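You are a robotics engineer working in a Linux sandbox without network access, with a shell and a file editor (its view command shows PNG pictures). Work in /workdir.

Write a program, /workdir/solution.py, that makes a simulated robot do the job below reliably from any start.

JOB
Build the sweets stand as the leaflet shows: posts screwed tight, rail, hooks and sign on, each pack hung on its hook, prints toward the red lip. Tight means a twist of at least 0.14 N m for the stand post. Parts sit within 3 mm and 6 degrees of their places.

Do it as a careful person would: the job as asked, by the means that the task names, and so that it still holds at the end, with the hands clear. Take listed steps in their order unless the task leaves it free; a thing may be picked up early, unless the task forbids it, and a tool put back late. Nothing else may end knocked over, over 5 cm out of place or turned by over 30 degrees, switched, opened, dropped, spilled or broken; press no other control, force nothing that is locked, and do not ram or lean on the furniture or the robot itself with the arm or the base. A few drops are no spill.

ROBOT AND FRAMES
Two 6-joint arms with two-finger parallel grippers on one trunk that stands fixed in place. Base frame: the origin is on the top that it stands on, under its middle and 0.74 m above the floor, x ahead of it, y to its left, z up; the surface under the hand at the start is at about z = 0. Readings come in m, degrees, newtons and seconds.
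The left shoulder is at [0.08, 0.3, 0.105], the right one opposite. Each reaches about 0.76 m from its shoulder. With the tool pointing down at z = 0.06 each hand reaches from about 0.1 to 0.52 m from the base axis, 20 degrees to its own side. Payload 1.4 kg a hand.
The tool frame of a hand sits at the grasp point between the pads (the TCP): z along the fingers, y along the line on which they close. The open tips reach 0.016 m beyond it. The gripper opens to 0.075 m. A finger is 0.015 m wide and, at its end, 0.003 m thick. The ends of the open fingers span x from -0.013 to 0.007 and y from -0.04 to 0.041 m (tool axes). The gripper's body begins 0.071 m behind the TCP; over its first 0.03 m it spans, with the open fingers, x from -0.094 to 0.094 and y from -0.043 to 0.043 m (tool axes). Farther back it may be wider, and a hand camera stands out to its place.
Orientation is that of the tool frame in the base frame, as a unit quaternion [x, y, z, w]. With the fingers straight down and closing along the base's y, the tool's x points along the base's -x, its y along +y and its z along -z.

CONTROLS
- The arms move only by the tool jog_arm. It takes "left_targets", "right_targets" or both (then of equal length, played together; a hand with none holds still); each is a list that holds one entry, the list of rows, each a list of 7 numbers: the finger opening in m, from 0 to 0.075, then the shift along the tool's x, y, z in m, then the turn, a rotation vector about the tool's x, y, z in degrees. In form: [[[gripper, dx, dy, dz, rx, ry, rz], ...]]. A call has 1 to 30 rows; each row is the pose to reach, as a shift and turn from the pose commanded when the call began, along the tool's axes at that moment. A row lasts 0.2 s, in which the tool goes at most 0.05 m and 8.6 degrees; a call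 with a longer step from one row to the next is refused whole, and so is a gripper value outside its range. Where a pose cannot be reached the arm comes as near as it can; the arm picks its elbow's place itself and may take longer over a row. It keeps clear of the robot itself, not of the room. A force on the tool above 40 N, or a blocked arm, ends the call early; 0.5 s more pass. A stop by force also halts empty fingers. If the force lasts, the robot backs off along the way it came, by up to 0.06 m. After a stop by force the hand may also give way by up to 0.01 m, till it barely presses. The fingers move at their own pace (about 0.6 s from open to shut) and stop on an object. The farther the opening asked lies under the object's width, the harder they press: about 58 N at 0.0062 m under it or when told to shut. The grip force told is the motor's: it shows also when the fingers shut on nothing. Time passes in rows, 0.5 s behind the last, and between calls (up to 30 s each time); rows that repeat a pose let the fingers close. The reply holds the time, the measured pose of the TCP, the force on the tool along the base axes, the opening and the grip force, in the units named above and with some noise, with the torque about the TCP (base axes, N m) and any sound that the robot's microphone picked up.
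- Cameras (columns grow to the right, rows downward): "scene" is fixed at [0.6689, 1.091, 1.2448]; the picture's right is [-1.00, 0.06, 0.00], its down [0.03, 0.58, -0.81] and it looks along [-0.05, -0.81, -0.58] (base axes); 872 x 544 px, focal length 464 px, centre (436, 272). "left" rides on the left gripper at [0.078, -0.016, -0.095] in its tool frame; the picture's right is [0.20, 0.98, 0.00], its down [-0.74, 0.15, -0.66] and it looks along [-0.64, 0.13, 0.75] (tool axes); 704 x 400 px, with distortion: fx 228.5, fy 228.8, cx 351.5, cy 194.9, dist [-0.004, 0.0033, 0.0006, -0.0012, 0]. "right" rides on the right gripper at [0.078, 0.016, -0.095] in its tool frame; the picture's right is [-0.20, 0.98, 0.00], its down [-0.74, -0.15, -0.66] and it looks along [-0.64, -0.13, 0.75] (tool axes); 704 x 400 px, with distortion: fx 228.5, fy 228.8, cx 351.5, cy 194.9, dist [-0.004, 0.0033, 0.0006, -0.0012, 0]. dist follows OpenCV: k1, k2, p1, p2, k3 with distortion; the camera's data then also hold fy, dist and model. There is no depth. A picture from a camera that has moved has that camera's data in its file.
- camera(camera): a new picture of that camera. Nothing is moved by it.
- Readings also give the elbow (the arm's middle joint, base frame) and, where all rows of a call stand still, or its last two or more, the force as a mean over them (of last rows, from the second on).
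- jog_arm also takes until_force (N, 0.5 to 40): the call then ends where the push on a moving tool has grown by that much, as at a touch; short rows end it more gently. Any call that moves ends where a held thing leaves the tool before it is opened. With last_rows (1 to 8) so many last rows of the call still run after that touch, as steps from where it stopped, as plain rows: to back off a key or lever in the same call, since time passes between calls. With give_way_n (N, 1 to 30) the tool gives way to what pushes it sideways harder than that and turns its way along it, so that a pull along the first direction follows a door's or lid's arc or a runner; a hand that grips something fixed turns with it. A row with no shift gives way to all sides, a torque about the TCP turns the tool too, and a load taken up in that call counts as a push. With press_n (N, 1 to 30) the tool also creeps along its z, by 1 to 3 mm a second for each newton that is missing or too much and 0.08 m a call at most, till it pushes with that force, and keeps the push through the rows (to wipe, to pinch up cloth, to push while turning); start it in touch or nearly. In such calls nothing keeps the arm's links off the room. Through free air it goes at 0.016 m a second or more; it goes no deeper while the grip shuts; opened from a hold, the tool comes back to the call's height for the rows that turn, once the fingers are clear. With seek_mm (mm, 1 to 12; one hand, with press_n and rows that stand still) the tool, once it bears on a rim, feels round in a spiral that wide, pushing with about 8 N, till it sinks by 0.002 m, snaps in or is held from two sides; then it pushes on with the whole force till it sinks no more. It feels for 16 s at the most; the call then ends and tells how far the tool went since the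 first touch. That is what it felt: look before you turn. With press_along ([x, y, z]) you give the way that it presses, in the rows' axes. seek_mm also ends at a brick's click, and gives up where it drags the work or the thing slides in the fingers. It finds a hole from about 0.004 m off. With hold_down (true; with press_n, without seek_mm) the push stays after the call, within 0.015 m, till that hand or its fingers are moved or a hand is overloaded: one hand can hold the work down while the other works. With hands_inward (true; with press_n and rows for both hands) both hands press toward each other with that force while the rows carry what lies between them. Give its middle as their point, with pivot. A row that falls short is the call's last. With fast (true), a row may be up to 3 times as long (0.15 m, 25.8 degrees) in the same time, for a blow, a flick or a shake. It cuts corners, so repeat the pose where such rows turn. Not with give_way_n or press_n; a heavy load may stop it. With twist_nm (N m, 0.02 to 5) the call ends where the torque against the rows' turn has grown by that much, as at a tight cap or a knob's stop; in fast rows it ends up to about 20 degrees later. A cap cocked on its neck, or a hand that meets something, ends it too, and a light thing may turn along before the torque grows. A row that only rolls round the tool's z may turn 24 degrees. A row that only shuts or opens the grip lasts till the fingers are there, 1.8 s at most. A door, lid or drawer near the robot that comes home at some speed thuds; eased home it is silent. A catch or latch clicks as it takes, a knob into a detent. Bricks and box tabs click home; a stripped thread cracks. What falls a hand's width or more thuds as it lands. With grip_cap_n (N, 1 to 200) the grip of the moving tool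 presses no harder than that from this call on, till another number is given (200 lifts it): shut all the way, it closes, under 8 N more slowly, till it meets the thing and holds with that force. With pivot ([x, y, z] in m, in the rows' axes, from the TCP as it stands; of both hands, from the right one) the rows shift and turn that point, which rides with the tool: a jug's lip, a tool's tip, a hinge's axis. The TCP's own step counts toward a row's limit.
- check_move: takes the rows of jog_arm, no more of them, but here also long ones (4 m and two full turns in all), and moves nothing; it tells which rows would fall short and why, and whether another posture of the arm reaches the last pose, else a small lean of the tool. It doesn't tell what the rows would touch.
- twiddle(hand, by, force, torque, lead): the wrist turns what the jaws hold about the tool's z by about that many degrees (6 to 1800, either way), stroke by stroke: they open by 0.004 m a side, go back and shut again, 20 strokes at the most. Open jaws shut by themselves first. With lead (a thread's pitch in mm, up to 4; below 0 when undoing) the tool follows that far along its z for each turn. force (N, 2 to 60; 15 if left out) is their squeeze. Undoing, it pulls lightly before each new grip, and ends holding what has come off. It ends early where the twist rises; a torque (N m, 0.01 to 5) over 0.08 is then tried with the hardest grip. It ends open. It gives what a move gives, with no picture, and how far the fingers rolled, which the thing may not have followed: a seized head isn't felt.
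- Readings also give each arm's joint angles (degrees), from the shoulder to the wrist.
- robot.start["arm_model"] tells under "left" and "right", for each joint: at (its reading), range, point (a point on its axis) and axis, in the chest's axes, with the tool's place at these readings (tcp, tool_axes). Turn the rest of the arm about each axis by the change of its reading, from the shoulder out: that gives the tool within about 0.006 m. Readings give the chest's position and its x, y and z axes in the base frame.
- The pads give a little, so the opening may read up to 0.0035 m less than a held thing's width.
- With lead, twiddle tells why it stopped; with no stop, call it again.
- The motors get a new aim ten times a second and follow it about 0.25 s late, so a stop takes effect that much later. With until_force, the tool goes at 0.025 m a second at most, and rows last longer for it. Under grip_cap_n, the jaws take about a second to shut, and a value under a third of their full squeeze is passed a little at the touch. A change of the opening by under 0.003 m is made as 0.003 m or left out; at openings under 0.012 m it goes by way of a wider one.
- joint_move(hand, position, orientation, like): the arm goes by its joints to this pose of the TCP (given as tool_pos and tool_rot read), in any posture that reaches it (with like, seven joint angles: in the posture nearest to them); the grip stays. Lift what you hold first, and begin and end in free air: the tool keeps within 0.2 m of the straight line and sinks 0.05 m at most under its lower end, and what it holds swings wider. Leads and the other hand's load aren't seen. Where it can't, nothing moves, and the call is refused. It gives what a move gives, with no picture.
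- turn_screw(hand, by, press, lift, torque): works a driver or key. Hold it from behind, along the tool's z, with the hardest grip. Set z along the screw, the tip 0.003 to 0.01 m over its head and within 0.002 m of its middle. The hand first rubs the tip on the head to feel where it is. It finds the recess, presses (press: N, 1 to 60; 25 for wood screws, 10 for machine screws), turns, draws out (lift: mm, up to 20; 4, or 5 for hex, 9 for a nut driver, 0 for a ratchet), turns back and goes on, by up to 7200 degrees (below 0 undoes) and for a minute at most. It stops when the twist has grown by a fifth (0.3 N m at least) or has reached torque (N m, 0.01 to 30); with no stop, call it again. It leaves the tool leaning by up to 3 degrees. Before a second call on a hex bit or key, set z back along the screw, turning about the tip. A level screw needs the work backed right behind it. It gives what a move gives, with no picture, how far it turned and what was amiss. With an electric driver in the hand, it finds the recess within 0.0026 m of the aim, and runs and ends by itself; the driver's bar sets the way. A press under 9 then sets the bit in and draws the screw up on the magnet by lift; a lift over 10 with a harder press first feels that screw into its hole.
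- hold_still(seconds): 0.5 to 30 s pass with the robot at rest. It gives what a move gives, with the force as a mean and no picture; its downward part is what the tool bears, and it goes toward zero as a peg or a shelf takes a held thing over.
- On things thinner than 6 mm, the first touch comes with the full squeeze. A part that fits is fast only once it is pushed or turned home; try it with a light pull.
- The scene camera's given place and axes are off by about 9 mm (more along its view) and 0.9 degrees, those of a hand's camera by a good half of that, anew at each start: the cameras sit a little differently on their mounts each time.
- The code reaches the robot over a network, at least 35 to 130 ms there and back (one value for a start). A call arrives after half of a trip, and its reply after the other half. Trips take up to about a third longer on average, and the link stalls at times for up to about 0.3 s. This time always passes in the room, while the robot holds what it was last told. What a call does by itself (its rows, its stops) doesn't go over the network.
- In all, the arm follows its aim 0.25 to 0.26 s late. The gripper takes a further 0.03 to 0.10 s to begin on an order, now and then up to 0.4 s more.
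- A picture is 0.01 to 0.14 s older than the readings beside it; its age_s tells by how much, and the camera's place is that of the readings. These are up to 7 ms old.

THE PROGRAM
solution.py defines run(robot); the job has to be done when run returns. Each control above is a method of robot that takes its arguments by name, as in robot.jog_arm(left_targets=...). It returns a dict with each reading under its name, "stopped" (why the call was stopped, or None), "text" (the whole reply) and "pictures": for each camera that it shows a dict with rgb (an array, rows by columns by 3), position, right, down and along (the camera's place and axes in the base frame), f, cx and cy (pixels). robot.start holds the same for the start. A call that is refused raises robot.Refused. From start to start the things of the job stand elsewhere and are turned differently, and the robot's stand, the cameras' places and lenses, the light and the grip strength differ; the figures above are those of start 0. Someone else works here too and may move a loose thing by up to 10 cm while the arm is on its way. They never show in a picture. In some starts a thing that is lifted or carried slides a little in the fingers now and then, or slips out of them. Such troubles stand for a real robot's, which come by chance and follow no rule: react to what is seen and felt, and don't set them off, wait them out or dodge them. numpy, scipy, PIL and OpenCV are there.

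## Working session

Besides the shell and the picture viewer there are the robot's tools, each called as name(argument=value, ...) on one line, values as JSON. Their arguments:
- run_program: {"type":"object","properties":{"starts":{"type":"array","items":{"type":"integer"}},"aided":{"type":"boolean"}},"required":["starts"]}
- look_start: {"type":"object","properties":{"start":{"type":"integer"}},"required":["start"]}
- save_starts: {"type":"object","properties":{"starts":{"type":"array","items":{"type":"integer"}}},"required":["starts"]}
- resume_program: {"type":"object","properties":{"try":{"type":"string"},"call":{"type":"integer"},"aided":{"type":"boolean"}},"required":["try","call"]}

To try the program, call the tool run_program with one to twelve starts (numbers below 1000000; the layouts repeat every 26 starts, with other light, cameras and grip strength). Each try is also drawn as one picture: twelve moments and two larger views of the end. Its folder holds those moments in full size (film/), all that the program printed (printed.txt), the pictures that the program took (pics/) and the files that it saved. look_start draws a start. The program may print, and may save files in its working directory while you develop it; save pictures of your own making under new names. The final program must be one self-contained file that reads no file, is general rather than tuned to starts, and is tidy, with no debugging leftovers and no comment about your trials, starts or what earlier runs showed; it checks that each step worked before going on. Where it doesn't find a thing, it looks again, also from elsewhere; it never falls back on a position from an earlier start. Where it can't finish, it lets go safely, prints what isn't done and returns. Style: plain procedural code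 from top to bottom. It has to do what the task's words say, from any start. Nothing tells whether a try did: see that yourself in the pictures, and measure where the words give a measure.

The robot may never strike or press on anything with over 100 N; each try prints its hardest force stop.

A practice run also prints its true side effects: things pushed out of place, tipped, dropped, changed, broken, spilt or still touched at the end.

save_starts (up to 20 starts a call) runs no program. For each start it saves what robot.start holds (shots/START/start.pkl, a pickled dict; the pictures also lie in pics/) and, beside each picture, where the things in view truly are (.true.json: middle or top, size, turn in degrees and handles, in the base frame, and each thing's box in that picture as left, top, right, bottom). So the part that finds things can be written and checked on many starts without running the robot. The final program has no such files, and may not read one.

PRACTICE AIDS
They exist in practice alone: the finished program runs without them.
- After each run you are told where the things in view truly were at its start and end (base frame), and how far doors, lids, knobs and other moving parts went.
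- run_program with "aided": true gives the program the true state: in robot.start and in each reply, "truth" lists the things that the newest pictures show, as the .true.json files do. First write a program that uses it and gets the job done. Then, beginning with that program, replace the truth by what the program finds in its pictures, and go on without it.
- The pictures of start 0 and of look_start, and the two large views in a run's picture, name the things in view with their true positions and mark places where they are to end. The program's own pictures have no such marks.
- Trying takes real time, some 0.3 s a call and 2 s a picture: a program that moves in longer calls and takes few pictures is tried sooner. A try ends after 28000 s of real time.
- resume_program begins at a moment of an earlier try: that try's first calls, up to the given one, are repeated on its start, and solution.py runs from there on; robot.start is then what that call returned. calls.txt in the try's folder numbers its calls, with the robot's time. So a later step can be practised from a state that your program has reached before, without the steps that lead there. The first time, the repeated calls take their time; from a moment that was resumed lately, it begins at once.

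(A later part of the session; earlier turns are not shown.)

run_program(starts=[4,5,6,7], aided=true)

```text
start 4: the program ran to its end; ended at 850 s after 578 calls; force stops 0; side effects: none; picture: runs/035_start4/film.png
truly, at the start (base frame, m): hook rail middle [0.325, -0.034, 0.016], turned 89.0 degrees; header sign middle [0.4, -0.034, 0.037], turned 91.0 degrees; display hook middle [0.362, 0.211, 0.028], turned 90.0 degrees; haw flakes pack middle [0.27, -0.279, 0.056], turned 94.0 degrees; display hook middle [0.362, 0.266, 0.028], turned 90.0 degrees; mint drops pack middle [0.355, -0.369, 0.056], turned 87.0 degrees; display hook middle [0.277, 0.211, 0.028], turned 90.0 degrees; ginger candy pack middle [0.27, -0.369, 0.056], turned 92.0 degrees; display hook middle [0.277, 0.266, 0.028], turned 90.0 degrees; plum candy pack middle [0.355, -0.279, 0.056], turned 85.0 degrees; stand post middle [0.17, -0.279, 0.072], turned 90.0 degrees; stand post middle [0.17, 0.211, 0.072], turned 90.0 degrees; hook block middle [0.293, 0.238, 0.017], turned 90.0 degrees; spice box middle [0.355, 0.517, 0.035], turned 87.0 degrees; sesame paste jar middle [0.235, 0.52, 0.033], turned 94.0 degrees; sweets stand board middle [0.285, -0.034, 0.004], turned 90.0 degrees
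truly, at the end (base frame, m): hook rail middle [0.198, -0.034, 0.122], turned 90.0 degrees; header sign middle [0.197, -0.035, 0.159], turned 90.0 degrees; display hook middle [0.226, 0.083, 0.13], turned 90.0 degrees; haw flakes pack middle [0.239, -0.151, 0.102], turned 90.0 degrees; display hook middle [0.226, -0.074, 0.13], turned 90.0 degrees; mint drops pack middle [0.239, -0.074, 0.102], turned 90.0 degrees; display hook middle [0.226, 0.005, 0.13], turned 90.0 degrees; ginger candy pack middle [0.239, 0.005, 0.101], turned 90.0 degrees; display hook middle [0.226, -0.151, 0.13], turned 90.0 degrees; plum candy pack middle [0.239, 0.082, 0.102], turned 90.0 degrees; stand post middle [0.198, -0.2, 0.082], turned 94.0 degrees; hook block middle [0.292, 0.238, 0.017], turned 90.0 degrees; spice box middle [0.355, 0.517, 0.035], turned 87.0 degrees; sesame paste jar middle [0.235, 0.52, 0.033], turned 94.0 degrees; sweets stand board middle [0.285, -0.035, 0.004], turned 90.0 degrees; stand foot middle [0.224, -0.035, 0.019], turned 90.0 degrees
Trying again: the hook 4 is not where the hand reached for it
Trying again: the green pack is not in the hand as it should be
Trying again: the green pack is not in the hand as it should be
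Trying again: the green pack is not in the hand as it should be
Trying again: the green pack is not in the hand as it should be

start 5: the program ran to its end; ended at 872 s after 590 calls; force stops 0; side effects: none; picture: runs/035_start5/film.png
truly, at the start (base frame, m): hook rail middle [0.325, -0.034, 0.016], turned 89.0 degrees; header sign middle [0.4, -0.034, 0.037], turned 91.0 degrees; display hook middle [0.362, 0.211, 0.028], turned 90.0 degrees; haw flakes pack middle [0.27, -0.279, 0.056], turned 94.0 degrees; display hook middle [0.362, 0.266, 0.028], turned 90.0 degrees; mint drops pack middle [0.355, -0.369, 0.056], turned 87.0 degrees; display hook middle [0.277, 0.211, 0.028], turned 90.0 degrees; ginger candy pack middle [0.27, -0.369, 0.056], turned 92.0 degrees; display hook middle [0.277, 0.266, 0.028], turned 90.0 degrees; plum candy pack middle [0.355, -0.279, 0.056], turned 85.0 degrees; stand post middle [0.17, -0.279, 0.072], turned 89.0 degrees; stand post middle [0.17, 0.211, 0.072], turned 90.0 degrees; hook block middle [0.293, 0.239, 0.017], turned 90.0 degrees; spice box middle [0.355, 0.517, 0.035], turned 87.0 degrees; sesame paste jar middle [0.235, 0.52, 0.033], turned 94.0 degrees; sweets stand board middle [0.285, -0.034, 0.004], turned 90.0 degrees
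truly, at the end (base frame, m): hook rail middle [0.198, -0.035, 0.122], turned 90.0 degrees; header sign middle [0.197, -0.034, 0.159], turned 90.0 degrees; display hook middle [0.226, 0.082, 0.13], turned 90.0 degrees; haw flakes pack middle [0.27, -0.28, 0.056], turned 94.0 degrees; mint drops pack middle [0.372, -0.32, 0.056], turned 90.0 degrees; display hook middle [0.225, -0.152, 0.132], turned 90.0 degrees; plum candy pack middle [0.239, 0.081, 0.102], turned 90.0 degrees; stand post middle [0.198, 0.13, 0.082], turned 80.0 degrees; hook block middle [0.292, 0.238, 0.017], turned 90.0 degrees; spice box middle [0.355, 0.517, 0.035], turned 87.0 degrees; sesame paste jar middle [0.235, 0.52, 0.033], turned 94.0 degrees; sweets stand board middle [0.285, -0.035, 0.004], turned 90.0 degrees; stand foot middle [0.224, -0.035, 0.019], turned 90.0 degrees; tea box middle [0.365, 0.62, 0.038], turned 96.0 degrees; bag tray middle [0.145, -0.625, 0.022], turned 90.0 degrees
Trying again: the green pack is not in the hand as it should be
Trying again: the green pack is not in the hand as it should be
Trying again: the green pack is not in the hand as it should be
Trying again: the green pack is not in the hand as it should be
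Trying again: the green pack is not in the hand as it should be
Not done: the green pack, the red pack

start 6: the program ran to its end; ended at 820 s after 546 calls; force stops 0; side effects: none; picture: runs/035_start6/film.png
truly, at the start (base frame, m): hook rail middle [0.325, -0.034, 0.016], turned 89.0 degrees; header sign middle [0.4, -0.034, 0.037], turned 91.0 degrees; display hook middle [0.362, 0.211, 0.028], turned 90.0 degrees; haw flakes pack middle [0.27, -0.279, 0.056], turned 94.0 degrees; display hook middle [0.362, 0.266, 0.028], turned 90.0 degrees; mint drops pack middle [0.355, -0.369, 0.056], turned 87.0 degrees; display hook middle [0.277, 0.211, 0.028], turned 90.0 degrees; ginger candy pack middle [0.27, -0.369, 0.056], turned 92.0 degrees; display hook middle [0.277, 0.266, 0.028], turned 90.0 degrees; plum candy pack middle [0.355, -0.279, 0.056], turned 85.0 degrees; stand post middle [0.17, -0.279, 0.072], turned 90.0 degrees; stand post middle [0.17, 0.211, 0.072], turned 90.0 degrees; hook block middle [0.293, 0.238, 0.017], turned 90.0 degrees; spice box middle [0.355, 0.517, 0.035], turned 87.0 degrees; sesame paste jar middle [0.235, 0.52, 0.033], turned 94.0 degrees; sweets stand board middle [0.285, -0.034, 0.004], turned 90.0 degrees
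truly, at the end (base frame, m): hook rail middle [0.198, -0.035, 0.122], turned 90.0 degrees; header sign middle [0.198, -0.034, 0.159], turned 90.0 degrees; display hook middle [0.226, 0.082, 0.13], turned 90.0 degrees; haw flakes pack middle [0.239, -0.151, 0.101], turned 90.0 degrees; display hook middle [0.226, -0.073, 0.13], turned 90.0 degrees; mint drops pack middle [0.239, -0.073, 0.102], turned 90.0 degrees; display hook middle [0.226, 0.004, 0.13], turned 90.0 degrees; ginger candy pack middle [0.239, 0.004, 0.102], turned 90.0 degrees; display hook middle [0.226, -0.152, 0.13], turned 90.0 degrees; stand post middle [0.198, -0.2, 0.082], turned 83.0 degrees; stand post middle [0.198, 0.13, 0.082], turned 96.0 degrees; hook block middle [0.292, 0.238, 0.017], turned 90.0 degrees; spice box middle [0.355, 0.517, 0.035], turned 87.0 degrees; sesame paste jar middle [0.235, 0.52, 0.033], turned 94.0 degrees; sweets stand board middle [0.285, -0.035, 0.004], turned 90.0 degrees; stand foot middle [0.224, -0.035, 0.019], turned 90.0 degrees

start 7: the program ran to its end; ended at 892 s after 611 calls; force stops 0; side effects: none; picture: runs/035_start7/film.png
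truly, at the start (base frame, m): hook rail middle [0.325, -0.034, 0.016], turned 89.0 degrees; header sign middle [0.4, -0.034, 0.037], turned 91.0 degrees; display hook middle [0.362, 0.211, 0.028], turned 90.0 degrees; haw flakes pack middle [0.27, -0.279, 0.056], turned 94.0 degrees; display hook middle [0.362, 0.266, 0.028], turned 90.0 degrees; mint drops pack middle [0.355, -0.369, 0.056], turned 87.0 degrees; display hook middle [0.277, 0.211, 0.028], turned 90.0 degrees; ginger candy pack middle [0.27, -0.369, 0.056], turned 92.0 degrees; display hook middle [0.277, 0.266, 0.028], turned 90.0 degrees; plum candy pack middle [0.355, -0.279, 0.056], turned 85.0 degrees; stand post middle [0.17, -0.279, 0.072], turned 90.0 degrees; stand post middle [0.17, 0.211, 0.072], turned 90.0 degrees; hook block middle [0.293, 0.239, 0.017], turned 90.0 degrees; spice box middle [0.355, 0.517, 0.035], turned 87.0 degrees; sesame paste jar middle [0.235, 0.52, 0.033], turned 94.0 degrees; sweets stand board middle [0.285, -0.034, 0.004], turned 90.0 degrees
truly, at the end (base frame, m): hook rail middle [0.198, -0.035, 0.122], turned 90.0 degrees; header sign middle [0.197, -0.035, 0.159], turned 90.0 degrees; display hook middle [0.226, 0.082, 0.13], turned 90.0 degrees; haw flakes pack middle [0.238, -0.152, 0.102], turned 90.0 degrees; mint drops pack middle [0.238, -0.074, 0.101], turned 90.0 degrees; display hook middle [0.226, -0.152, 0.13], turned 90.0 degrees; plum candy pack middle [0.239, 0.082, 0.102], turned 90.0 degrees; stand post middle [0.197, 0.13, 0.082], turned 85.0 degrees; hook block middle [0.292, 0.238, 0.017], turned 90.0 degrees; spice box middle [0.355, 0.517, 0.035], turned 87.0 degrees; sesame paste jar middle [0.235, 0.52, 0.033], turned 94.0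 degrees; sweets stand board middle [0.285, -0.035, 0.004], turned 90.0 degrees; stand foot middle [0.224, -0.035, 0.019], turned 90.0 degrees; tea box middle [0.365, 0.62, 0.038], turned 96.0 degrees; chilli paste jar middle [0.245, 0.62, 0.037], turned 86.0 degrees; bag tray middle [0.145, -0.625, 0.022], turned 90.0 degrees
Trying again: the right hand was held up on its way
Trying again: the yellow pack is not in the hand as it should be
```

```bash
cd /workdir/runs; grep -h "SLID\|TROUBLE\|seek\|tight way\|\*" 035_start*/log.txt | cut -c1-200 | grep -v "^\[[0-9]\] \|^\[[12][0-9]\] "
```

```text
[113] tight way 0.013230815057784617 0.012525550088699046
[249] SLID hook 1 (np.float64(0.8224956212422359), np.float64(0.8767123287671232)) 0.9999999999999999 1.0 (0.4 -1.9 0.6 0.8 0.9 1.4)
[280] SLID hook 2 (np.float64(0.8821414672617723), np.float64(0.9130434782608695)) 1.0 1.0 (0.4 -2.1 -1.2 -0.1 0.7 1.5)
[301] TROUBLE the hook 4 is not where the hand reached for it [('hook rail', [0.198, -0.034, 0.122], 90.0, 0), ('header si', [0.399, -0.035, 0.037], 91.0, 0), ('display h', [0.362, 0.21, 0.028], 90.0,
[306] o68 l fot:0.95/1 sin:0.66/0 pur:1.00/0 red:0.71/2 po1:1.00/1 ho3:0.92/1 *ho4:1.00/10 | yel:0.31/0 gre:0.54/0
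[315] SLID hook 3 (np.float64(0.65692610063716), np.float64(0.7536231884057971)) 0.9801109368221231 0.9857142857142858 (0.1 -1.9 0.6 -0.4 1.3 1.3)
[491] TROUBLE the green pack is not in the hand as it should be [('hook rail', [0.198, -0.034, 0.122], 90.0, 0), ('header si', [0.197, -0.035, 0.159], 90.0, 0), ('display h', [0.226, 0.083, 0.13], 90.
[500] TROUBLE the green pack is not in the hand as it should be [('hook rail', [0.198, -0.034, 0.122], 90.0, 0), ('header si', [0.197, -0.035, 0.159], 90.0, 0), ('display h', [0.226, 0.083, 0.13], 90.
[508] TROUBLE the green pack is not in the hand as it should be [('hook rail', [0.198, -0.034, 0.122], 90.0, 0), ('header si', [0.197, -0.035, 0.159], 90.0, 0), ('display h', [0.226, 0.083, 0.13], 90.
[517] TROUBLE the green pack is not in the hand as it should be [('hook rail', [0.198, -0.034, 0.122], 90.0, 0), ('header si', [0.197, -0.035, 0.159], 90.0, 0), ('display h', [0.226, 0.083, 0.13], 90.
[519] SLID green pack (np.float64(0.5474013502387193), np.float64(0.8947368421052632)) 0.6090192155416339 0.9052631578947369 (0.0 0.0 -0.0 0.0 -0.0 -0.0)
[55] SLID post 1 (np.float64(0.84874926171263), np.float64(0.8888888888888888)) 0.9102203941426448 0.9320388349514563 (0.2 -0.5 -1.4 0.8 0.2 -0.1)
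[295] SLID hook 3 (np.float64(0.7199900818141994), np.float64(0.7857142857142857)) 0.9406736671267734 0.9577464788732394 (0.3 -1.2 -1.2 -0.1 0.6 1.5)
[314] jog_arm {'press_n': 8, 'seek_mm': 5, 'press_along': [0.31134713020764754, -0.017368990695376427, 0.9501375072449711]} stopped in row 4 (left hand): it sank and bears again, or is held from two s
[314] seek [[0.0021, -0.0028, -0.0154]]
[373] SLID hook 4 (np.float64(0.8486862033598193), np.float64(0.9375)) 0.9306346891661498 0.9705882352941176 (-0.1 0.8 0.1 5.2 0.6 0.0)
[539] TROUBLE the green pack is not in the hand as it should be [('hook rail', [0.198, -0.035, 0.122], 90.0, 0), ('header si', [0.197, -0.034, 0.159], 90.0, 0), ('display h', [0.226, 0.082, 0.13], 90.
[553] TROUBLE the green pack is not in the hand as it should be [('hook rail', [0.198, -0.035, 0.122], 90.0, 0), ('header si', [0.197, -0.034, 0.159], 90.0, 0), ('display h', [0.226, 0.082, 0.13], 90.
[566] TROUBLE the green pack is not in the hand as it should be [('hook rail', [0.198, -0.035, 0.122], 90.0, 0), ('header si', [0.197, -0.034, 0.159], 90.0, 0), ('display h', [0.226, 0.082, 0.13], 90.
[573] TROUBLE the green pack is not in the hand as it should be [('hook rail', [0.198, -0.035, 0.122], 90.0, 0), ('header si', [0.197, -0.034, 0.159], 90.0, 0), ('display h', [0.226, 0.082, 0.13], 90.
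[581] TROUBLE the green pack is not in the hand as it should be [('hook rail', [0.198, -0.035, 0.122], 90.0, 0), ('header si', [0.197, -0.034, 0.159], 90.0, 0), ('display h', [0.226, 0.082, 0.13], 90.
[250] SLID hook 1 (np.float64(0.8193309714799815), np.float64(0.8714285714285714)) 0.9009252084020943 0.9264705882352942 (0.2 -0.2 0.1 -0.5 0.4 1.3)
[332] jog_arm {'press_n': 8, 'seek_mm': 5, 'press_along': [0.4343579118121781, -0.006167806657171794, 0.9007192473835601]} None {'time': 566.0, 'the left tool went since the first touch': [0.0007, 0.0
[332] seek [[0.0007, 0.0011, -0.0001]]
[353] SLID hook 4 (np.float64(0.8797447189655413), np.float64(0.9076923076923077)) 0.9599246680187494 0.9696969696969697 (0.4 -0.7 -1.2 0.5 0.4 0.8)
[490] SLID green pack (np.float64(0.7016738729846591), np.float64(0.8541666666666666)) 0.7890478222715599 0.9175257731958762 (0.7 0.8 -1.6 -0.3 -0.3 -0.3)
[107] tight way 0.017081815006606264 0.01692228625366283
[245] SLID hook 1 (np.float64(0.7365968289108469), np.float64(0.8142857142857143)) 0.980037293766468 0.9855072463768116 (0.4 -1.3 -1.3 0.9 0.7 1.3)
[285] SLID hook 2 (np.float64(0.8412464105858748), np.float64(0.9393939393939394)) 0.9479334292778874 0.9696969696969697 (0.5 -2.7 -1.6 -0.2 0.4 1.2)
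[297] jog_arm {'press_n': 8, 'seek_mm': 5, 'press_along': [0.3022636955578605, -0.016804932487219808, 0.9530762050286464]} stopped in row 4 (left hand): it sank and bears again, or is held from two si
[297] seek [[0.0016, -0.0027, -0.0149]]
[318] SLID hook 3 (np.float64(0.6616033770315114), np.float64(0.7733333333333333)) 0.8105928633742957 0.8676470588235294 (0.0 -3.4 -1.9 -3.7 1.1 0.6)
[328] jog_arm {'press_n': 8, 'seek_mm': 5, 'press_along': [0.44040255502393133, -0.032253144591422415, 0.8972208892978132]} stopped in row 4 (left hand): it sank and bears again, or is held from two s
[328] seek [[-0.0003, -0.0019, -0.0145]]
[382] TROUBLE the right hand was held up on its way [('hook rail', [0.198, -0.035, 0.122], 90.0, 0), ('header si', [0.428, -0.015, 0.037], 90.0, 0), ('display h', [0.225, 0.082, 0.132], 90.0, 0), ('ha
[387] o87 r fot:0.99/2 ral:0.99/0 po1:0.91/0 ho1:0.91/6 ho2:0.96/4 ho3:1.00/3 ho4:0.93/2 *sin:1.00/4 |
[438] SLID purple pack (np.float64(0.9370664616049046), np.float64(0.9545454545454546)) 0.9432414461084812 0.9662921348314607 (0.1 3.9 -3.2 1.9 0.2 -0.1)
[480] SLID yellow pack (np.float64(0.2611043055633603), np.float64(0.5104166666666666)) 0.9593498919753972 0.978494623655914 (0.2 9.1 -4.6 6.2 -0.0 -0.1)
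[509] TROUBLE the yellow pack is not in the hand as it should be [('hook rail', [0.198, -0.035, 0.122], 90.0, 0), ('header si', [0.197, -0.035, 0.159], 90.0, 0), ('display h', [0.226, 0.082, 0.13], 90
[537] SLID yellow pack (np.float64(0.546151335367659), np.float64(0.8111111111111111)) 0.5778505522343035 0.8333333333333334 (-0.2 -0.1 0.4 -0.0 0.0 0.0)
[555] SLID green pack (np.float64(0.06208841944407313), np.float64(0.22826086956521738)) 0.9851396101407484 0.9895833333333334 (-0.6 8.9 -18.3 0.0 0.3 -0.2)
```

```bash
cd /workdir/runs/035_start5; awk -F'[][]' '$2>=515 && $2<=556' log.txt | cut -c1-230 | grep -v "] off"; cat /workdir/dev/mont.py /workdir/dev/zoom.py
```

```text
[515] o115 r fot:0.98/2 ral:1.00/1 sin:0.98/6 yel:1.00/1 gre:0.96/0 red:0.76/2 po2:1.00/1 ho1:0.86/2 | po1:0.11/0
[519] o116 r fot:0.91/3 ral:0.93/0 sin:0.96/6 yel:0.86/1 gre:0.90/1 red:0.78/4 po2:1.00/1 ho1:0.93/1 | po1:0.00/0
[521] o117 r fot:0.94/2 sin:1.00/2 gre:0.99/1 red:0.82/2 po2:1.00/2 ho1:1.00/0 |
[523] grasp off (-0.5 -0.2 -0.5 0.1 -0.1 0.1)
[524] jog_arm {'grip_cap_n': 20} None {'time': 799.3}
[524] width 0.0025
[526] o118 r fot:0.96/1 ral:1.00/1 sin:0.94/5 yel:0.76/1 gre:0.96/4 red:0.79/3 po2:1.00/0 ho1:1.00/1 |
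[526] inhand green pack (35.6 0.5 84.9 122.1 -121.5 -10.7) [('mint drop', [0.355, -0.37, 0.085], 87.0, 0)]
[532] o119 r fot:0.91/2 ral:1.00/1 sin:0.97/0 yel:0.60/3 gre:0.80/0 po1:0.78/0 ho2:0.85/1 ho3:0.71/3 ho4:0.87/0 | pur:0.50/1
[532] inhand green pack (35.6 0.4 85.0 122.2 -121.5 -10.7) [('display h', [0.226, -0.075, 0.132], 89.0, 0), ('mint drop', [0.283, -0.074, 0.117], 90.0, 0)]
[535] o120 r fot:0.85/1 ral:0.79/0 sin:0.96/1 yel:0.60/9 po1:1.00/1 ho2:0.88/1 ho3:0.73/1 ho4:0.87/0 | pur:0.04/0 gre:0.49/0
[535] inhand green pack (35.6 0.4 85.0 122.2 -121.5 -10.7) [('header si', [0.197, -0.034, 0.159], 90.0, 0), ('display h', [0.226, -0.075, 0.132], 89.0, 0), ('mint drop', [0.266, -0.075, 0.113], 90.0, 0)]
[536] o121 r fot:1.00/1 ral:0.83/0 sin:0.88/1 yel:0.69/6 po1:0.95/1 ho2:0.95/0 ho3:0.75/0 ho4:0.87/0 | pur:0.04/0 gre:0.52/0
[536] inhand green pack (35.6 0.4 85.0 122.2 -121.5 -10.7) [('header si', [0.197, -0.034, 0.159], 90.0, 0), ('display h', [0.226, -0.075, 0.132], 89.0, 0), ('mint drop', [0.266, -0.075, 0.113], 90.0, 0)]
[537] ease 43.586046553180935 [[42.2, 0.4, 6.3]] [-2.3 -2.9 -2.5]
[539] TROUBLE the green pack is not in the hand as it should be [('hook rail', [0.198, -0.035, 0.122], 90.0, 0), ('header si', [0.197, -0.034, 0.159], 90.0, 0), ('display h', [0.226, 0.082, 0.13], 90.0, 5), ('haw flake', [0.27, -0
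[539] CHECKPOINT trouble539
[541] o122 r fot:0.89/2 ral:0.98/0 sin:0.95/2 pur:0.70/1 yel:0.56/1 gre:0.73/0 po1:0.94/0 ho2:0.91/0 ho3:0.91/2 ho4:0.97/0 |
[541] inhand green pack (35.6 0.4 85.3 122.2 -121.4 -10.7) [('mint drop', [0.281, -0.073, 0.145], 90.0, 0)]
[544] o123 r fot:0.92/3 ral:0.98/0 sin:1.00/0 pur:0.57/0 yel:0.63/0 gre:0.61/0 po1:1.00/0 ho2:0.81/0 ho3:0.68/2 ho4:0.93/0 |
[544] inhand green pack (35.6 0.5 85.2 122.2 -121.5 -10.7) [('display h', [0.226, -0.075, 0.132], 89.0, 0), ('mint drop', [0.281, -0.075, 0.117], 90.0, 0)]
[549] o124 r fot:1.00/0 ral:0.98/0 sin:0.90/1 yel:0.85/3 po1:0.95/0 ho2:0.82/0 ho3:0.69/1 ho4:0.87/1 | pur:0.04/0 gre:0.48/0
[549] inhand green pack (35.6 0.5 85.2 122.2 -121.5 -10.7) [('header si', [0.197, -0.034, 0.159], 90.0, 0), ('display h', [0.226, -0.075, 0.132], 89.0, 0), ('mint drop', [0.265, -0.075, 0.113], 90.0, 0)]
[550] o125 r fot:1.00/0 ral:0.98/0 sin:0.89/0 yel:0.82/2 po1:1.00/0 ho2:0.91/0 ho3:0.63/0 ho4:0.75/0 | pur:0.04/0 gre:0.50/0
[550] inhand green pack (35.6 0.5 85.2 122.2 -121.5 -10.7) [('header si', [0.197, -0.034, 0.159], 90.0, 0), ('display h', [0.226, -0.075, 0.132], 89.0, 0), ('mint drop', [0.265, -0.075, 0.113], 90.0, 0)]
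[551] ease 43.586046553180935 [[42.9, 0.1, 4.5]] [-2.3 -2.9 -2.1]
[553] TROUBLE the green pack is not in the hand as it should be [('hook rail', [0.198, -0.035, 0.122], 90.0, 0), ('header si', [0.197, -0.034, 0.159], 90.0, 0), ('display h', [0.226, 0.082, 0.13], 90.0, 5), ('haw flake', [0.27, -0
[553] CHECKPOINT trouble553
[555] o126 r fot:0.86/3 ral:1.00/0 sin:0.90/1 pur:0.71/0 yel:0.64/0 gre:0.56/0 po1:0.95/0 ho2:0.90/0 ho3:0.98/1 ho4:0.94/0 |
[555] inhand green pack (35.6 0.4 85.3 122.2 -121.4 -10.7) [('mint drop', [0.281, -0.075, 0.141], 89.0, 0)]
#!/usr/bin/env python
"""mont.py run n1 n2 ... : montage of overlays -> v/a.png ; env Z=1 gives centre crops"""
import cv2,numpy as np,sys,glob,os
d=glob.glob('/workdir/runs/'+sys.argv[1])[0];I=[]
for i in sys.argv[2:]:
    im=cv2.imread(f'{d}/o{int(i):03d}.jpg')
    im=im[250:650,352:1056] if os.environ.get('Z') else cv2.resize(im,(704,400),interpolation=cv2.INTER_AREA)
    im=np.ascontiguousarray(im);cv2.putText(im,i,(5,20),0,.7,(0,255,255),2);I.append(im)
if len(I)%2:I.append(I[0]*0)
cv2.imwrite('/workdir/v/a.png',np.vstack([np.hstack(I[i:i+2]) for i in range(0,len(I),2)]))
#!/usr/bin/env python
"""zoom.py run  n:x:y[:half] ... crops of overlay (coords in the 1408x800 overlay) -> v/a.png"""
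import cv2,numpy as np,sys,glob
d=glob.glob('/workdir/runs/'+sys.argv[1])[0];I=[]
for a in sys.argv[2:]:
    n,x,y,*h=map(int,a.split(':'));h=h[0] if h else 140
    im=cv2.imread(f'{d}/o{n:03d}.jpg');im=cv2.copyMakeBorder(im,400,400,400,400,0)[400+y-h*2//3:400+y+h*2//3,400+x-h:400+x+h]
    im=cv2.resize(im,(750,500),interpolation=cv2.INTER_CUBIC);cv2.putText(im,str(n),(5,20),0,.7,(0,255,255),2);I.append(im)
if len(I)%2:I.append(I[0]*0)
cv2.imwrite('/workdir/v/a.png',np.vstack([np.hstack(I[i:i+2]) for i in range(0,len(I),2)]))
```

```bash
cd /workdir/dev; ./zoom.py 035_start5 120:704:420:260 118:704:420:260
```

```text
(no output)
```

View /workdir/v/a.png

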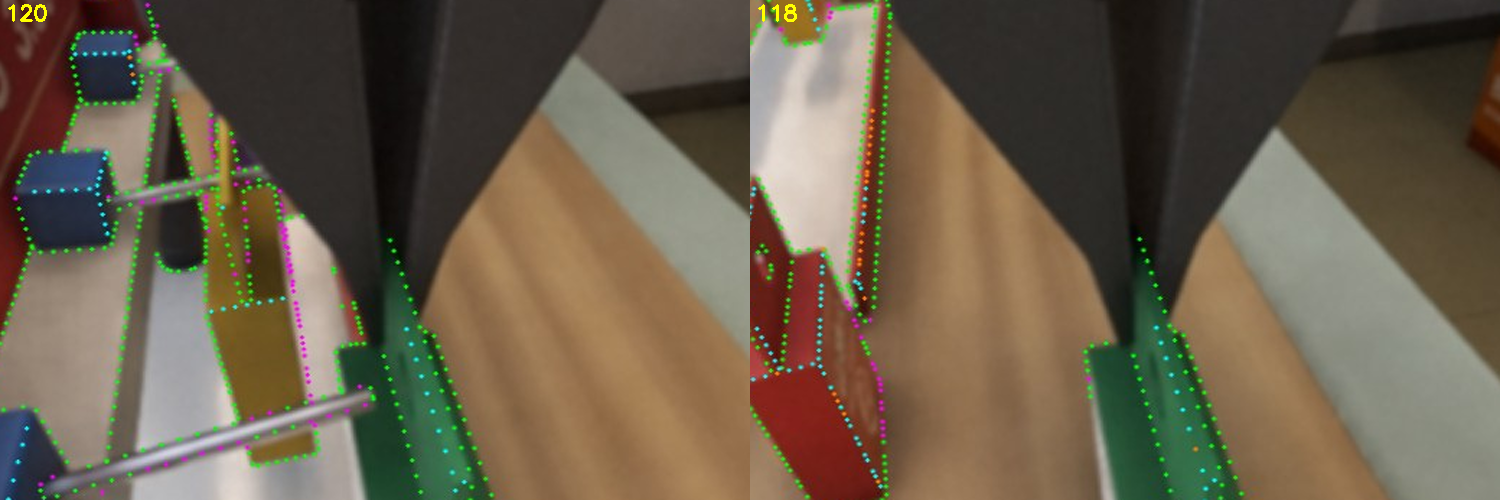

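```bash
cd /workdir/dev; ./zoom.py 035_start5 120:720:630:260 118:720:630:260
```

```text
(no output)
```

View /workdir/v/a.png

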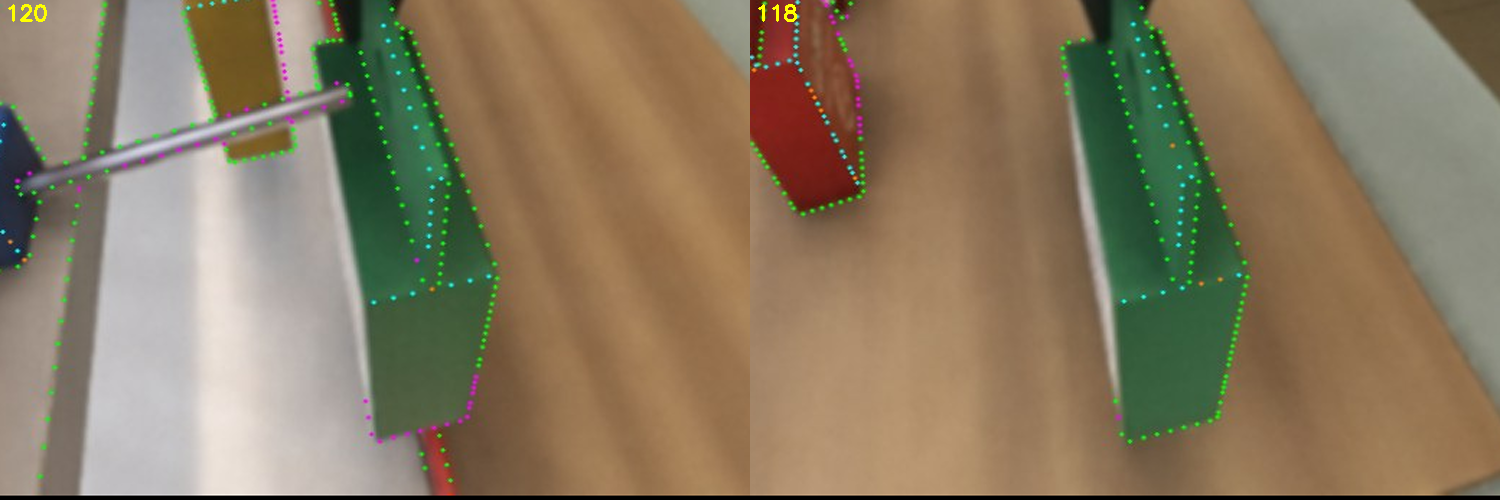

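```bash
cd /workdir/runs/035_start7; awk -F'[][]' '$2>=368 && $2<=395' log.txt | cut -c1-330 | grep -v "] off";echo; awk -F'[][]' '$2>=470 && $2<=575' log.txt | cut -c1-230 | grep -v "] off\|CHECK"
```

```text
[372] o84 r fot:0.59/2 sin:0.97/1 po1:0.70/1 ho3:0.94/1 ho4:0.82/1 |
[374] o85 r fot:0.71/5 sin:0.88/2 po1:0.66/1 ho4:0.84/2 |
[376] grasp off (-0.4 -0.4 -0.4 0.1 -0.0 0.0)
[377] jog_arm {'grip_cap_n': 200} None {'time': 622.4}
[377] width 0.0024
[379] o86 r fot:0.72/4 sin:0.97/3 po1:0.69/1 ho3:1.00/2 ho4:0.85/1 |
[379] inhand sign (11.0 -11.9 48.5 118.8 -118.5 -16.5) [('header si', [0.4, -0.035, 0.063], 91.0, 0)]
[380] jog_arm {} stopped in row 5 (right hand): the held thing left the tool; the commanded pose is now the measured one {'time': 627.5, 'stopped in row 5 (right hand)': 'the held thing left the tool; the commanded pose is now the measured one'}
[382] TROUBLE the right hand was held up on its way [('hook rail', [0.198, -0.035, 0.122], 90.0, 0), ('header si', [0.428, -0.015, 0.037], 90.0, 0), ('display h', [0.225, 0.082, 0.132], 90.0, 0), ('haw flake', [0.27, -0.28, 0.056], 94.0, 0), ('display h', [0.225, -0.075, 0.132], 89.0, 0), ('mint drop', [0.355, -0.37, 0.056], 87.
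[382] CHECKPOINT trouble382
[387] o87 r fot:0.99/2 ral:0.99/0 po1:0.91/0 ho1:0.91/6 ho2:0.96/4 ho3:1.00/3 ho4:0.93/2 *sin:1.00/4 |
[387] FETCH sign right (-11.7 -3.2 49.7 -118.7 118.7 16.7) pitch 16
[392] o88 r sin:0.99/1 po1:0.89/3 | fot:0.53/4 ho4:0.51/5
[394] o89 r sin:1.00/3 po1:0.94/5 | fot:0.53/6 ho4:0.54/2

[473] grasp off (-0.6 0.3 -0.8 0.1 0.1 -0.1)
[474] jog_arm {'grip_cap_n': 20} None {'time': 740.3}
[474] width 0.0026
[476] o109 r fot:0.91/0 ral:1.00/0 sin:0.92/1 yel:0.87/1 gre:0.99/2 po2:1.00/0 | red:0.35/1
[476] inhand yellow pack (35.3 0.5 87.9 122.3 -121.7 -10.2) [('ginger ca', [0.27, -0.37, 0.084], 92.0, 0)]
[480] SLID yellow pack (np.float64(0.2611043055633603), np.float64(0.5104166666666666)) 0.9593498919753972 0.978494623655914 (0.2 9.1 -4.6 6.2 -0.0 -0.1)
[480] o110 r fot:0.92/2 ral:0.94/0 sin:1.00/2 pur:0.75/0 yel:0.96/1 po1:0.96/0 ho3:0.90/1 ho4:0.96/1 |
[480] inhand yellow pack (27.3 0.4 93.9 125.7 -124.8 -3.8) [('display h', [0.225, 0.004, 0.132], 90.0, 0), ('ginger ca', [0.282, 0.009, 0.112], 90.0, 6)]
[486] o111 r fot:0.97/1 ral:0.94/0 sin:0.97/2 yel:0.98/0 po1:0.96/0 ho3:0.90/0 ho4:1.00/1 | pur:0.34/0
[486] inhand yellow pack (27.3 0.3 94.2 125.7 -124.8 -3.9) [('display h', [0.226, 0.082, 0.13], 90.0, 5), ('display h', [0.225, 0.004, 0.132], 90.0, 0), ('ginger ca', [0.265, 0.004, 0.11], 90.0, 1)]
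[492] o112 r fot:0.97/3 ral:0.93/1 sin:1.00/3 yel:0.98/0 po1:0.96/0 ho3:0.96/1 ho4:0.97/2 | pur:0.43/0
[492] inhand yellow pack (27.3 0.3 94.4 125.7 -124.7 -3.9) [('display h', [0.226, 0.082, 0.13], 90.0, 5), ('display h', [0.225, 0.004, 0.132], 90.0, 0), ('ginger ca', [0.266, 0.004, 0.11], 90.0, 1)]
[497] o113 r fot:0.97/1 ral:0.96/0 sin:0.95/2 yel:0.98/0 po1:0.92/0 ho3:0.91/0 ho4:0.96/0 | pur:0.43/0
[497] inhand yellow pack (27.3 0.3 94.5 125.7 -124.7 -3.9) [('display h', [0.226, 0.082, 0.13], 90.0, 5), ('display h', [0.225, 0.004, 0.132], 90.0, 0), ('ginger ca', [0.265, 0.005, 0.112], 90.0, 2)]
[499] o114 r fot:0.94/2 ral:0.85/1 sin:0.97/9 pur:0.56/2 yel:0.98/0 po1:0.95/1 ho3:0.96/2 ho4:0.95/2 |
[499] inhand yellow pack (27.2 0.3 94.6 125.7 -124.7 -3.9) [('display h', [0.226, 0.082, 0.13], 90.0, 5), ('display h', [0.225, 0.004, 0.132], 90.0, 0), ('ginger ca', [0.265, 0.005, 0.112], 90.0, 2)]
[500] ease 15.586046553180939 [[15.6, 0.8, 0.7]] [ 0.6  2.  -1.2]
[501] o115 r fot:0.95/2 ral:0.91/0 sin:0.93/3 pur:0.77/0 yel:0.91/0 po1:0.87/0 ho3:0.94/1 ho4:0.91/0 |
[501] inhand yellow pack (27.1 0.3 94.6 125.8 -124.7 -3.9) [('display h', [0.226, 0.082, 0.13], 90.0, 5), ('display h', [0.225, 0.004, 0.132], 90.0, 0), ('ginger ca', [0.254, 0.006, 0.109], 90.0, 1)]
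[502] ease 8.586046553180939 [[7.6, -0.9, 0.7]] [2.8 4.2 1.1]
[503] ease 1 [[0.1, 0.3, 0.3]] [2.8 3.5 2. ]
[505] o116 r fot:0.97/3 sin:0.95/2 po1:0.78/1 ho3:0.82/0 ho4:0.95/1 | ral:0.48/1 yel:0.55/0
[505] inhand yellow pack (27.1 0.3 94.6 125.8 -124.7 -3.9) [('display h', [0.226, 0.082, 0.13], 90.0, 5), ('display h', [0.225, 0.004, 0.132], 90.0, 0), ('ginger ca', [0.237, 0.004, 0.106], 90.0, 0), ('plum cand', [0.239, 0.082, 0
[506] o117 r fot:0.97/3 sin:0.90/1 po1:0.62/1 ho3:0.82/0 ho4:0.91/1 | ral:0.47/1 yel:0.54/0
[506] inhand yellow pack (27.1 0.3 94.6 125.8 -124.7 -3.9) [('display h', [0.226, 0.082, 0.13], 90.0, 5), ('display h', [0.225, 0.004, 0.132], 90.0, 0), ('ginger ca', [0.237, 0.004, 0.106], 90.0, 0), ('plum cand', [0.239, 0.082, 0
[507] ease 43.586046553180935 [[42.3, -1.1, 4.0]] [-2.2 -3.  -2.5]
[509] TROUBLE the yellow pack is not in the hand as it should be [('hook rail', [0.198, -0.035, 0.122], 90.0, 0), ('header si', [0.197, -0.035, 0.159], 90.0, 0), ('display h', [0.226, 0.082, 0.13], 90.0, 5), ('haw flake', [0.27, -
[511] o118 r fot:1.00/2 ral:1.00/0 sin:1.00/1 pur:0.83/2 yel:1.00/0 po1:0.88/1 ho3:1.00/0 ho4:0.96/0 |
[511] inhand yellow pack (27.2 0.3 94.1 125.8 -124.8 -3.8) [('ginger ca', [0.282, 0.008, 0.14], 90.0, 7)]
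[513] o119 r fot:0.89/3 ral:0.84/1 sin:0.96/1 yel:1.00/0 po1:1.00/0 ho3:0.87/2 ho4:0.96/0 | pur:0.44/0
[513] inhand yellow pack (27.2 0.3 94.1 125.8 -124.8 -3.8) [('display h', [0.225, 0.004, 0.132], 90.0, 0), ('ginger ca', [0.281, 0.006, 0.111], 90.0, 2)]
[517] o120 r fot:0.94/1 ral:0.92/1 sin:1.00/1 pur:0.66/0 yel:0.97/0 po1:0.91/0 ho3:0.96/0 ho4:0.96/1 |
[517] inhand yellow pack (27.2 0.3 94.4 125.8 -124.8 -3.9) [('display h', [0.226, 0.082, 0.13], 90.0, 5), ('display h', [0.225, 0.004, 0.132], 90.0, 0), ('ginger ca', [0.265, 0.005, 0.112], 90.0, 1)]
[522] o121 r fot:0.85/2 ral:0.98/0 sin:0.99/1 yel:0.97/0 po1:0.91/0 ho3:0.88/0 ho4:0.96/0 | pur:0.49/0
[522] inhand yellow pack (27.2 0.3 94.4 125.8 -124.7 -3.9) [('display h', [0.226, 0.082, 0.13], 90.0, 5), ('display h', [0.225, 0.004, 0.132], 90.0, 0), ('ginger ca', [0.264, 0.004, 0.111], 90.0, 1)]
[528] o122 r fot:0.86/1 ral:1.00/0 sin:1.00/1 yel:0.98/0 po1:0.91/0 ho3:0.89/0 ho4:0.96/0 | pur:0.44/1
[528] inhand yellow pack (27.2 0.2 94.5 125.7 -124.7 -3.9) [('display h', [0.226, 0.082, 0.13], 90.0, 5), ('display h', [0.225, 0.004, 0.132], 90.0, 0), ('ginger ca', [0.264, 0.004, 0.111], 90.0, 1)]
[531] o123 r fot:0.97/0 ral:0.96/0 sin:0.92/1 yel:0.98/0 po1:0.91/0 ho3:0.89/0 ho4:1.00/0 | pur:0.38/0
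[531] inhand yellow pack (27.2 0.2 94.6 125.7 -124.7 -3.9) [('display h', [0.226, 0.082, 0.13], 90.0, 5), ('display h', [0.225, 0.004, 0.132], 90.0, 0), ('ginger ca', [0.265, 0.005, 0.112], 90.0, 2)]
[532] ease 15.586046553180939 [[13.9, -2.0, 1.2]] [ 0.1 -0.9 -0.6]
[533] o124 r fot:0.96/2 ral:0.82/0 sin:0.99/2 pur:1.00/0 yel:0.90/0 po1:0.95/0 ho3:0.82/0 ho4:0.91/0 |
[533] inhand yellow pack (27.1 0.2 94.6 125.8 -124.7 -3.9) [('display h', [0.226, 0.082, 0.13], 90.0, 5), ('display h', [0.225, 0.003, 0.132], 88.0, 0), ('ginger ca', [0.252, 0.002, 0.109], 90.0, 0)]
[534] ease 8.586046553180939 [[10.0, -0.9, 0.9]] [3.2 3.3 1.8]
[535] ease 1 [[1.5, -1.0, -0.2]] [3.2 3.5 0.6]
[537] SLID yellow pack (np.float64(0.546151335367659), np.float64(0.8111111111111111)) 0.5778505522343035 0.8333333333333334 (-0.2 -0.1 0.4 -0.0 0.0 0.0)
[537] o125 r fot:0.97/2 ral:0.74/0 sin:0.90/3 yel:0.58/0 po1:0.69/0 ho3:0.79/3 ho4:0.95/1 |
[537] inhand yellow pack (27.2 0.4 94.3 125.7 -124.7 -3.8) [('display h', [0.226, 0.082, 0.13], 90.0, 5), ('display h', [0.225, 0.003, 0.132], 88.0, 0), ('ginger ca', [0.238, 0.004, 0.106], 90.0, 0), ('plum cand', [0.239, 0.082, 0
[540] o126 r fot:0.97/3 ral:0.96/0 sin:1.00/3 pur:0.89/0 yel:0.59/0 ho3:0.98/4 ho4:0.95/0 |
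[540] SEEN yellow pack (-0.5 -0.8 -0.2 -0.2 0.2 0.1) +- (0.6 0.7 0.9 0.4 0.4 0.3)
[540] FETCH green pack right (-0.0 19.0 90.0 -122.0 122.0 10.7) pitch 10
[544] o127 r fot:0.98/0 ral:1.00/1 sin:0.97/2 yel:0.78/1 gre:0.98/0 red:0.76/2 po1:0.78/0 po2:1.00/0 ho1:1.00/3 |
[548] o128 r fot:0.97/0 ral:0.94/0 sin:1.00/4 yel:0.90/0 gre:0.96/1 red:0.82/1 po1:1.00/0 po2:1.00/0 ho1:0.96/3 ho2:1.00/0 |
[550] o129 r fot:0.94/2 sin:0.97/5 yel:0.82/0 gre:0.96/1 red:0.76/2 po2:1.00/1 ho1:0.96/1 |
[552] grasp off (-0.5 -0.3 -0.6 0.0 -0.1 -0.1)
[553] jog_arm {'grip_cap_n': 20} None {'time': 822.8}
[553] width 0.0024
[555] SLID green pack (np.float64(0.06208841944407313), np.float64(0.22826086956521738)) 0.9851396101407484 0.9895833333333334 (-0.6 8.9 -18.3 0.0 0.3 -0.2)
[555] o130 r fot:0.92/1 ral:0.93/1 sin:1.00/1 yel:0.76/0 gre:0.99/15 red:0.83/1 po1:1.00/0 po2:1.00/0 ho1:1.00/3 ho2:1.00/0 |
[555] inhand green pack (29.6 0.7 102.7 122.1 -121.5 -10.6) [('mint drop', [0.355, -0.361, 0.066], 87.0, 0)]
[560] o131 r fot:0.87/2 ral:1.00/1 sin:1.00/1 pur:0.57/1 yel:0.76/1 gre:0.93/0 po1:0.90/0 ho2:0.96/1 ho3:0.96/1 ho4:0.94/0 |
[560] inhand green pack (29.3 0.6 103.7 122.1 -121.5 -10.6) [('display h', [0.225, -0.075, 0.132], 89.0, 0), ('mint drop', [0.281, -0.076, 0.115], 90.0, 0)]
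[564] o132 r fot:0.95/2 ral:1.00/0 sin:0.91/1 pur:0.71/0 yel:0.98/0 gre:0.99/0 po1:1.00/0 ho2:0.96/1 ho3:1.00/1 ho4:0.97/0 |
[564] inhand green pack (29.2 0.5 104.0 122.1 -121.5 -10.7) [('header si', [0.197, -0.035, 0.159], 90.0, 0), ('display h', [0.225, -0.075, 0.132], 89.0, 0), ('mint drop', [0.265, -0.076, 0.112], 90.0, 0)]
[566] o133 r fot:0.98/3 ral:0.98/0 sin:0.99/2 pur:0.71/0 yel:0.96/2 gre:0.98/0 po1:0.94/1 ho2:1.00/0 ho3:0.96/2 ho4:0.94/1 |
[566] inhand green pack (29.2 0.5 104.2 122.2 -121.4 -10.7) [('header si', [0.197, -0.035, 0.159], 90.0, 0), ('display h', [0.225, -0.075, 0.132], 89.0, 0), ('mint drop', [0.265, -0.075, 0.112], 90.0, 0)]
[567] ease 15.586046553180939 [[15.3, -0.4, 3.3]] [1.1 2.3 1.2]
[568] o134 r fot:0.96/1 ral:0.95/0 sin:0.89/0 yel:0.97/0 gre:0.98/0 po1:0.73/0 ho2:0.96/0 ho3:1.00/0 ho4:0.89/0 |
[568] inhand green pack (29.1 0.4 104.4 122.1 -121.4 -10.7) [('header si', [0.197, -0.035, 0.159], 90.0, 0), ('display h', [0.225, -0.075, 0.132], 89.0, 0), ('mint drop', [0.253, -0.075, 0.11], 90.0, 0)]
[569] ease 8.586046553180939 [[8.5, 0.1, 2.4]] [2.2 1.9 0.7]
[570] ease 1 [[0.4, -0.3, 0.8]] [1.7 1.9 1.7]
[572] o135 r fot:1.00/2 ral:0.62/1 sin:0.85/5 gre:0.89/0 ho2:0.96/1 ho3:1.00/0 ho4:1.00/0 | pur:0.14/0 yel:0.48/1
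[572] inhand green pack (29.1 0.4 104.5 122.2 -121.4 -10.8) [('hook rail', [0.198, -0.035, 0.122], 90.0, 0), ('header si', [0.197, -0.035, 0.159], 90.0, 0), ('display h', [0.225, -0.075, 0.132], 89.0, 0), ('mint drop', [0.237, -0.
[575] o136 r fot:0.93/3 ral:0.83/2 sin:1.00/6 pur:0.64/1 yel:0.75/0 gre:0.90/0 ho2:0.93/8 ho3:0.95/1 ho4:1.00/0 |
[575] SEEN green pack (1.6 0.3 -0.0 0.1 -2.2 -1.0) +- (0.4 0.6 0.9 0.4 0.3 0.4)
[575] FETCH red pack right (-0.0 19.0 90.0 -122.0 122.0 10.7) pitch 10
```

```bash
cd /workdir/runs/035_start4; awk -F'[][]' '$2>=292 && $2<=316' log.txt | cut -c1-200 | grep -v "] off"; cd /workdir/dev;  ./mont.py 035_start4 65 66 67 68; ls /workdir/runs/035_start4/pics | head -5
```

```text
[293] o65 l fot:0.97/2 ral:0.94/1 sin:0.98/0 pur:1.00/0 gre:1.00/1 red:1.00/0 po2:1.00/0 ho1:0.96/0 ho2:0.88/2 | yel:0.55/1
[293] SEEN hook 2 (0.5 0.1 0.2 0.0 -0.0 -1.9) +- (0.2 0.4 0.5 0.3 0.4 0.5)
[293] CHECKPOINT step5
[293] FETCH hook 4 left (-0.0 1.5 28.5 122.0 122.0 -10.7) pitch 10
[298] o66 l fot:0.68/1 sin:0.71/4 po1:1.00/6 ho3:0.87/4 | ho4:0.46/0
[299] o67 l sin:0.71/2 po1:1.00/2 ho3:0.88/1 | fot:0.32/4 ho4:0.49/0
[301] TROUBLE the hook 4 is not where the hand reached for it [('hook rail', [0.198, -0.034, 0.122], 90.0, 0), ('header si', [0.399, -0.035, 0.037], 91.0, 0), ('display h', [0.362, 0.21, 0.028], 90.0,
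[301] CHECKPOINT trouble301
[302] FETCH hook 3 left (-0.0 5.9 27.4 112.8 112.8 -26.1) pitch 26
[306] o68 l fot:0.95/1 sin:0.66/0 pur:1.00/0 red:0.71/2 po1:1.00/1 ho3:0.92/1 *ho4:1.00/10 | yel:0.31/0 gre:0.54/0
[308] o69 l fot:0.93/1 sin:0.78/2 pur:1.00/1 gre:0.81/0 red:0.65/1 po1:1.00/1 ho3:0.85/2 ho4:1.00/1 | yel:0.21/0
[310] o70 l fot:0.95/0 pur:1.00/2 gre:0.64/1 red:0.78/0 po1:1.00/0 ho3:0.85/1 ho4:1.00/0 | sin:0.53/0
[312] grasp off (-0.4 -0.1 0.2 0.2 -0.0 0.2)
[313] jog_arm {'grip_cap_n': 200} None {'time': 539.9}
[313] width 0.0168
[315] SLID hook 3 (np.float64(0.65692610063716), np.float64(0.7536231884057971)) 0.9801109368221231 0.9857142857142858 (0.1 -1.9 0.6 -0.4 1.3 1.3)
[315] o71 l fot:0.91/2 sin:0.72/4 po1:0.98/0 ho3:0.98/5 ho4:1.00/2 | gre:0.49/0
[315] inhand hook 3 (6.5 -0.1 27.5 -114.2 -111.1 24.7) [('display h', [0.277, 0.21, 0.059], 92.0, 0)]
000_left.json
000_left.png
000_right.json
000_right.png
000_scene.json
```

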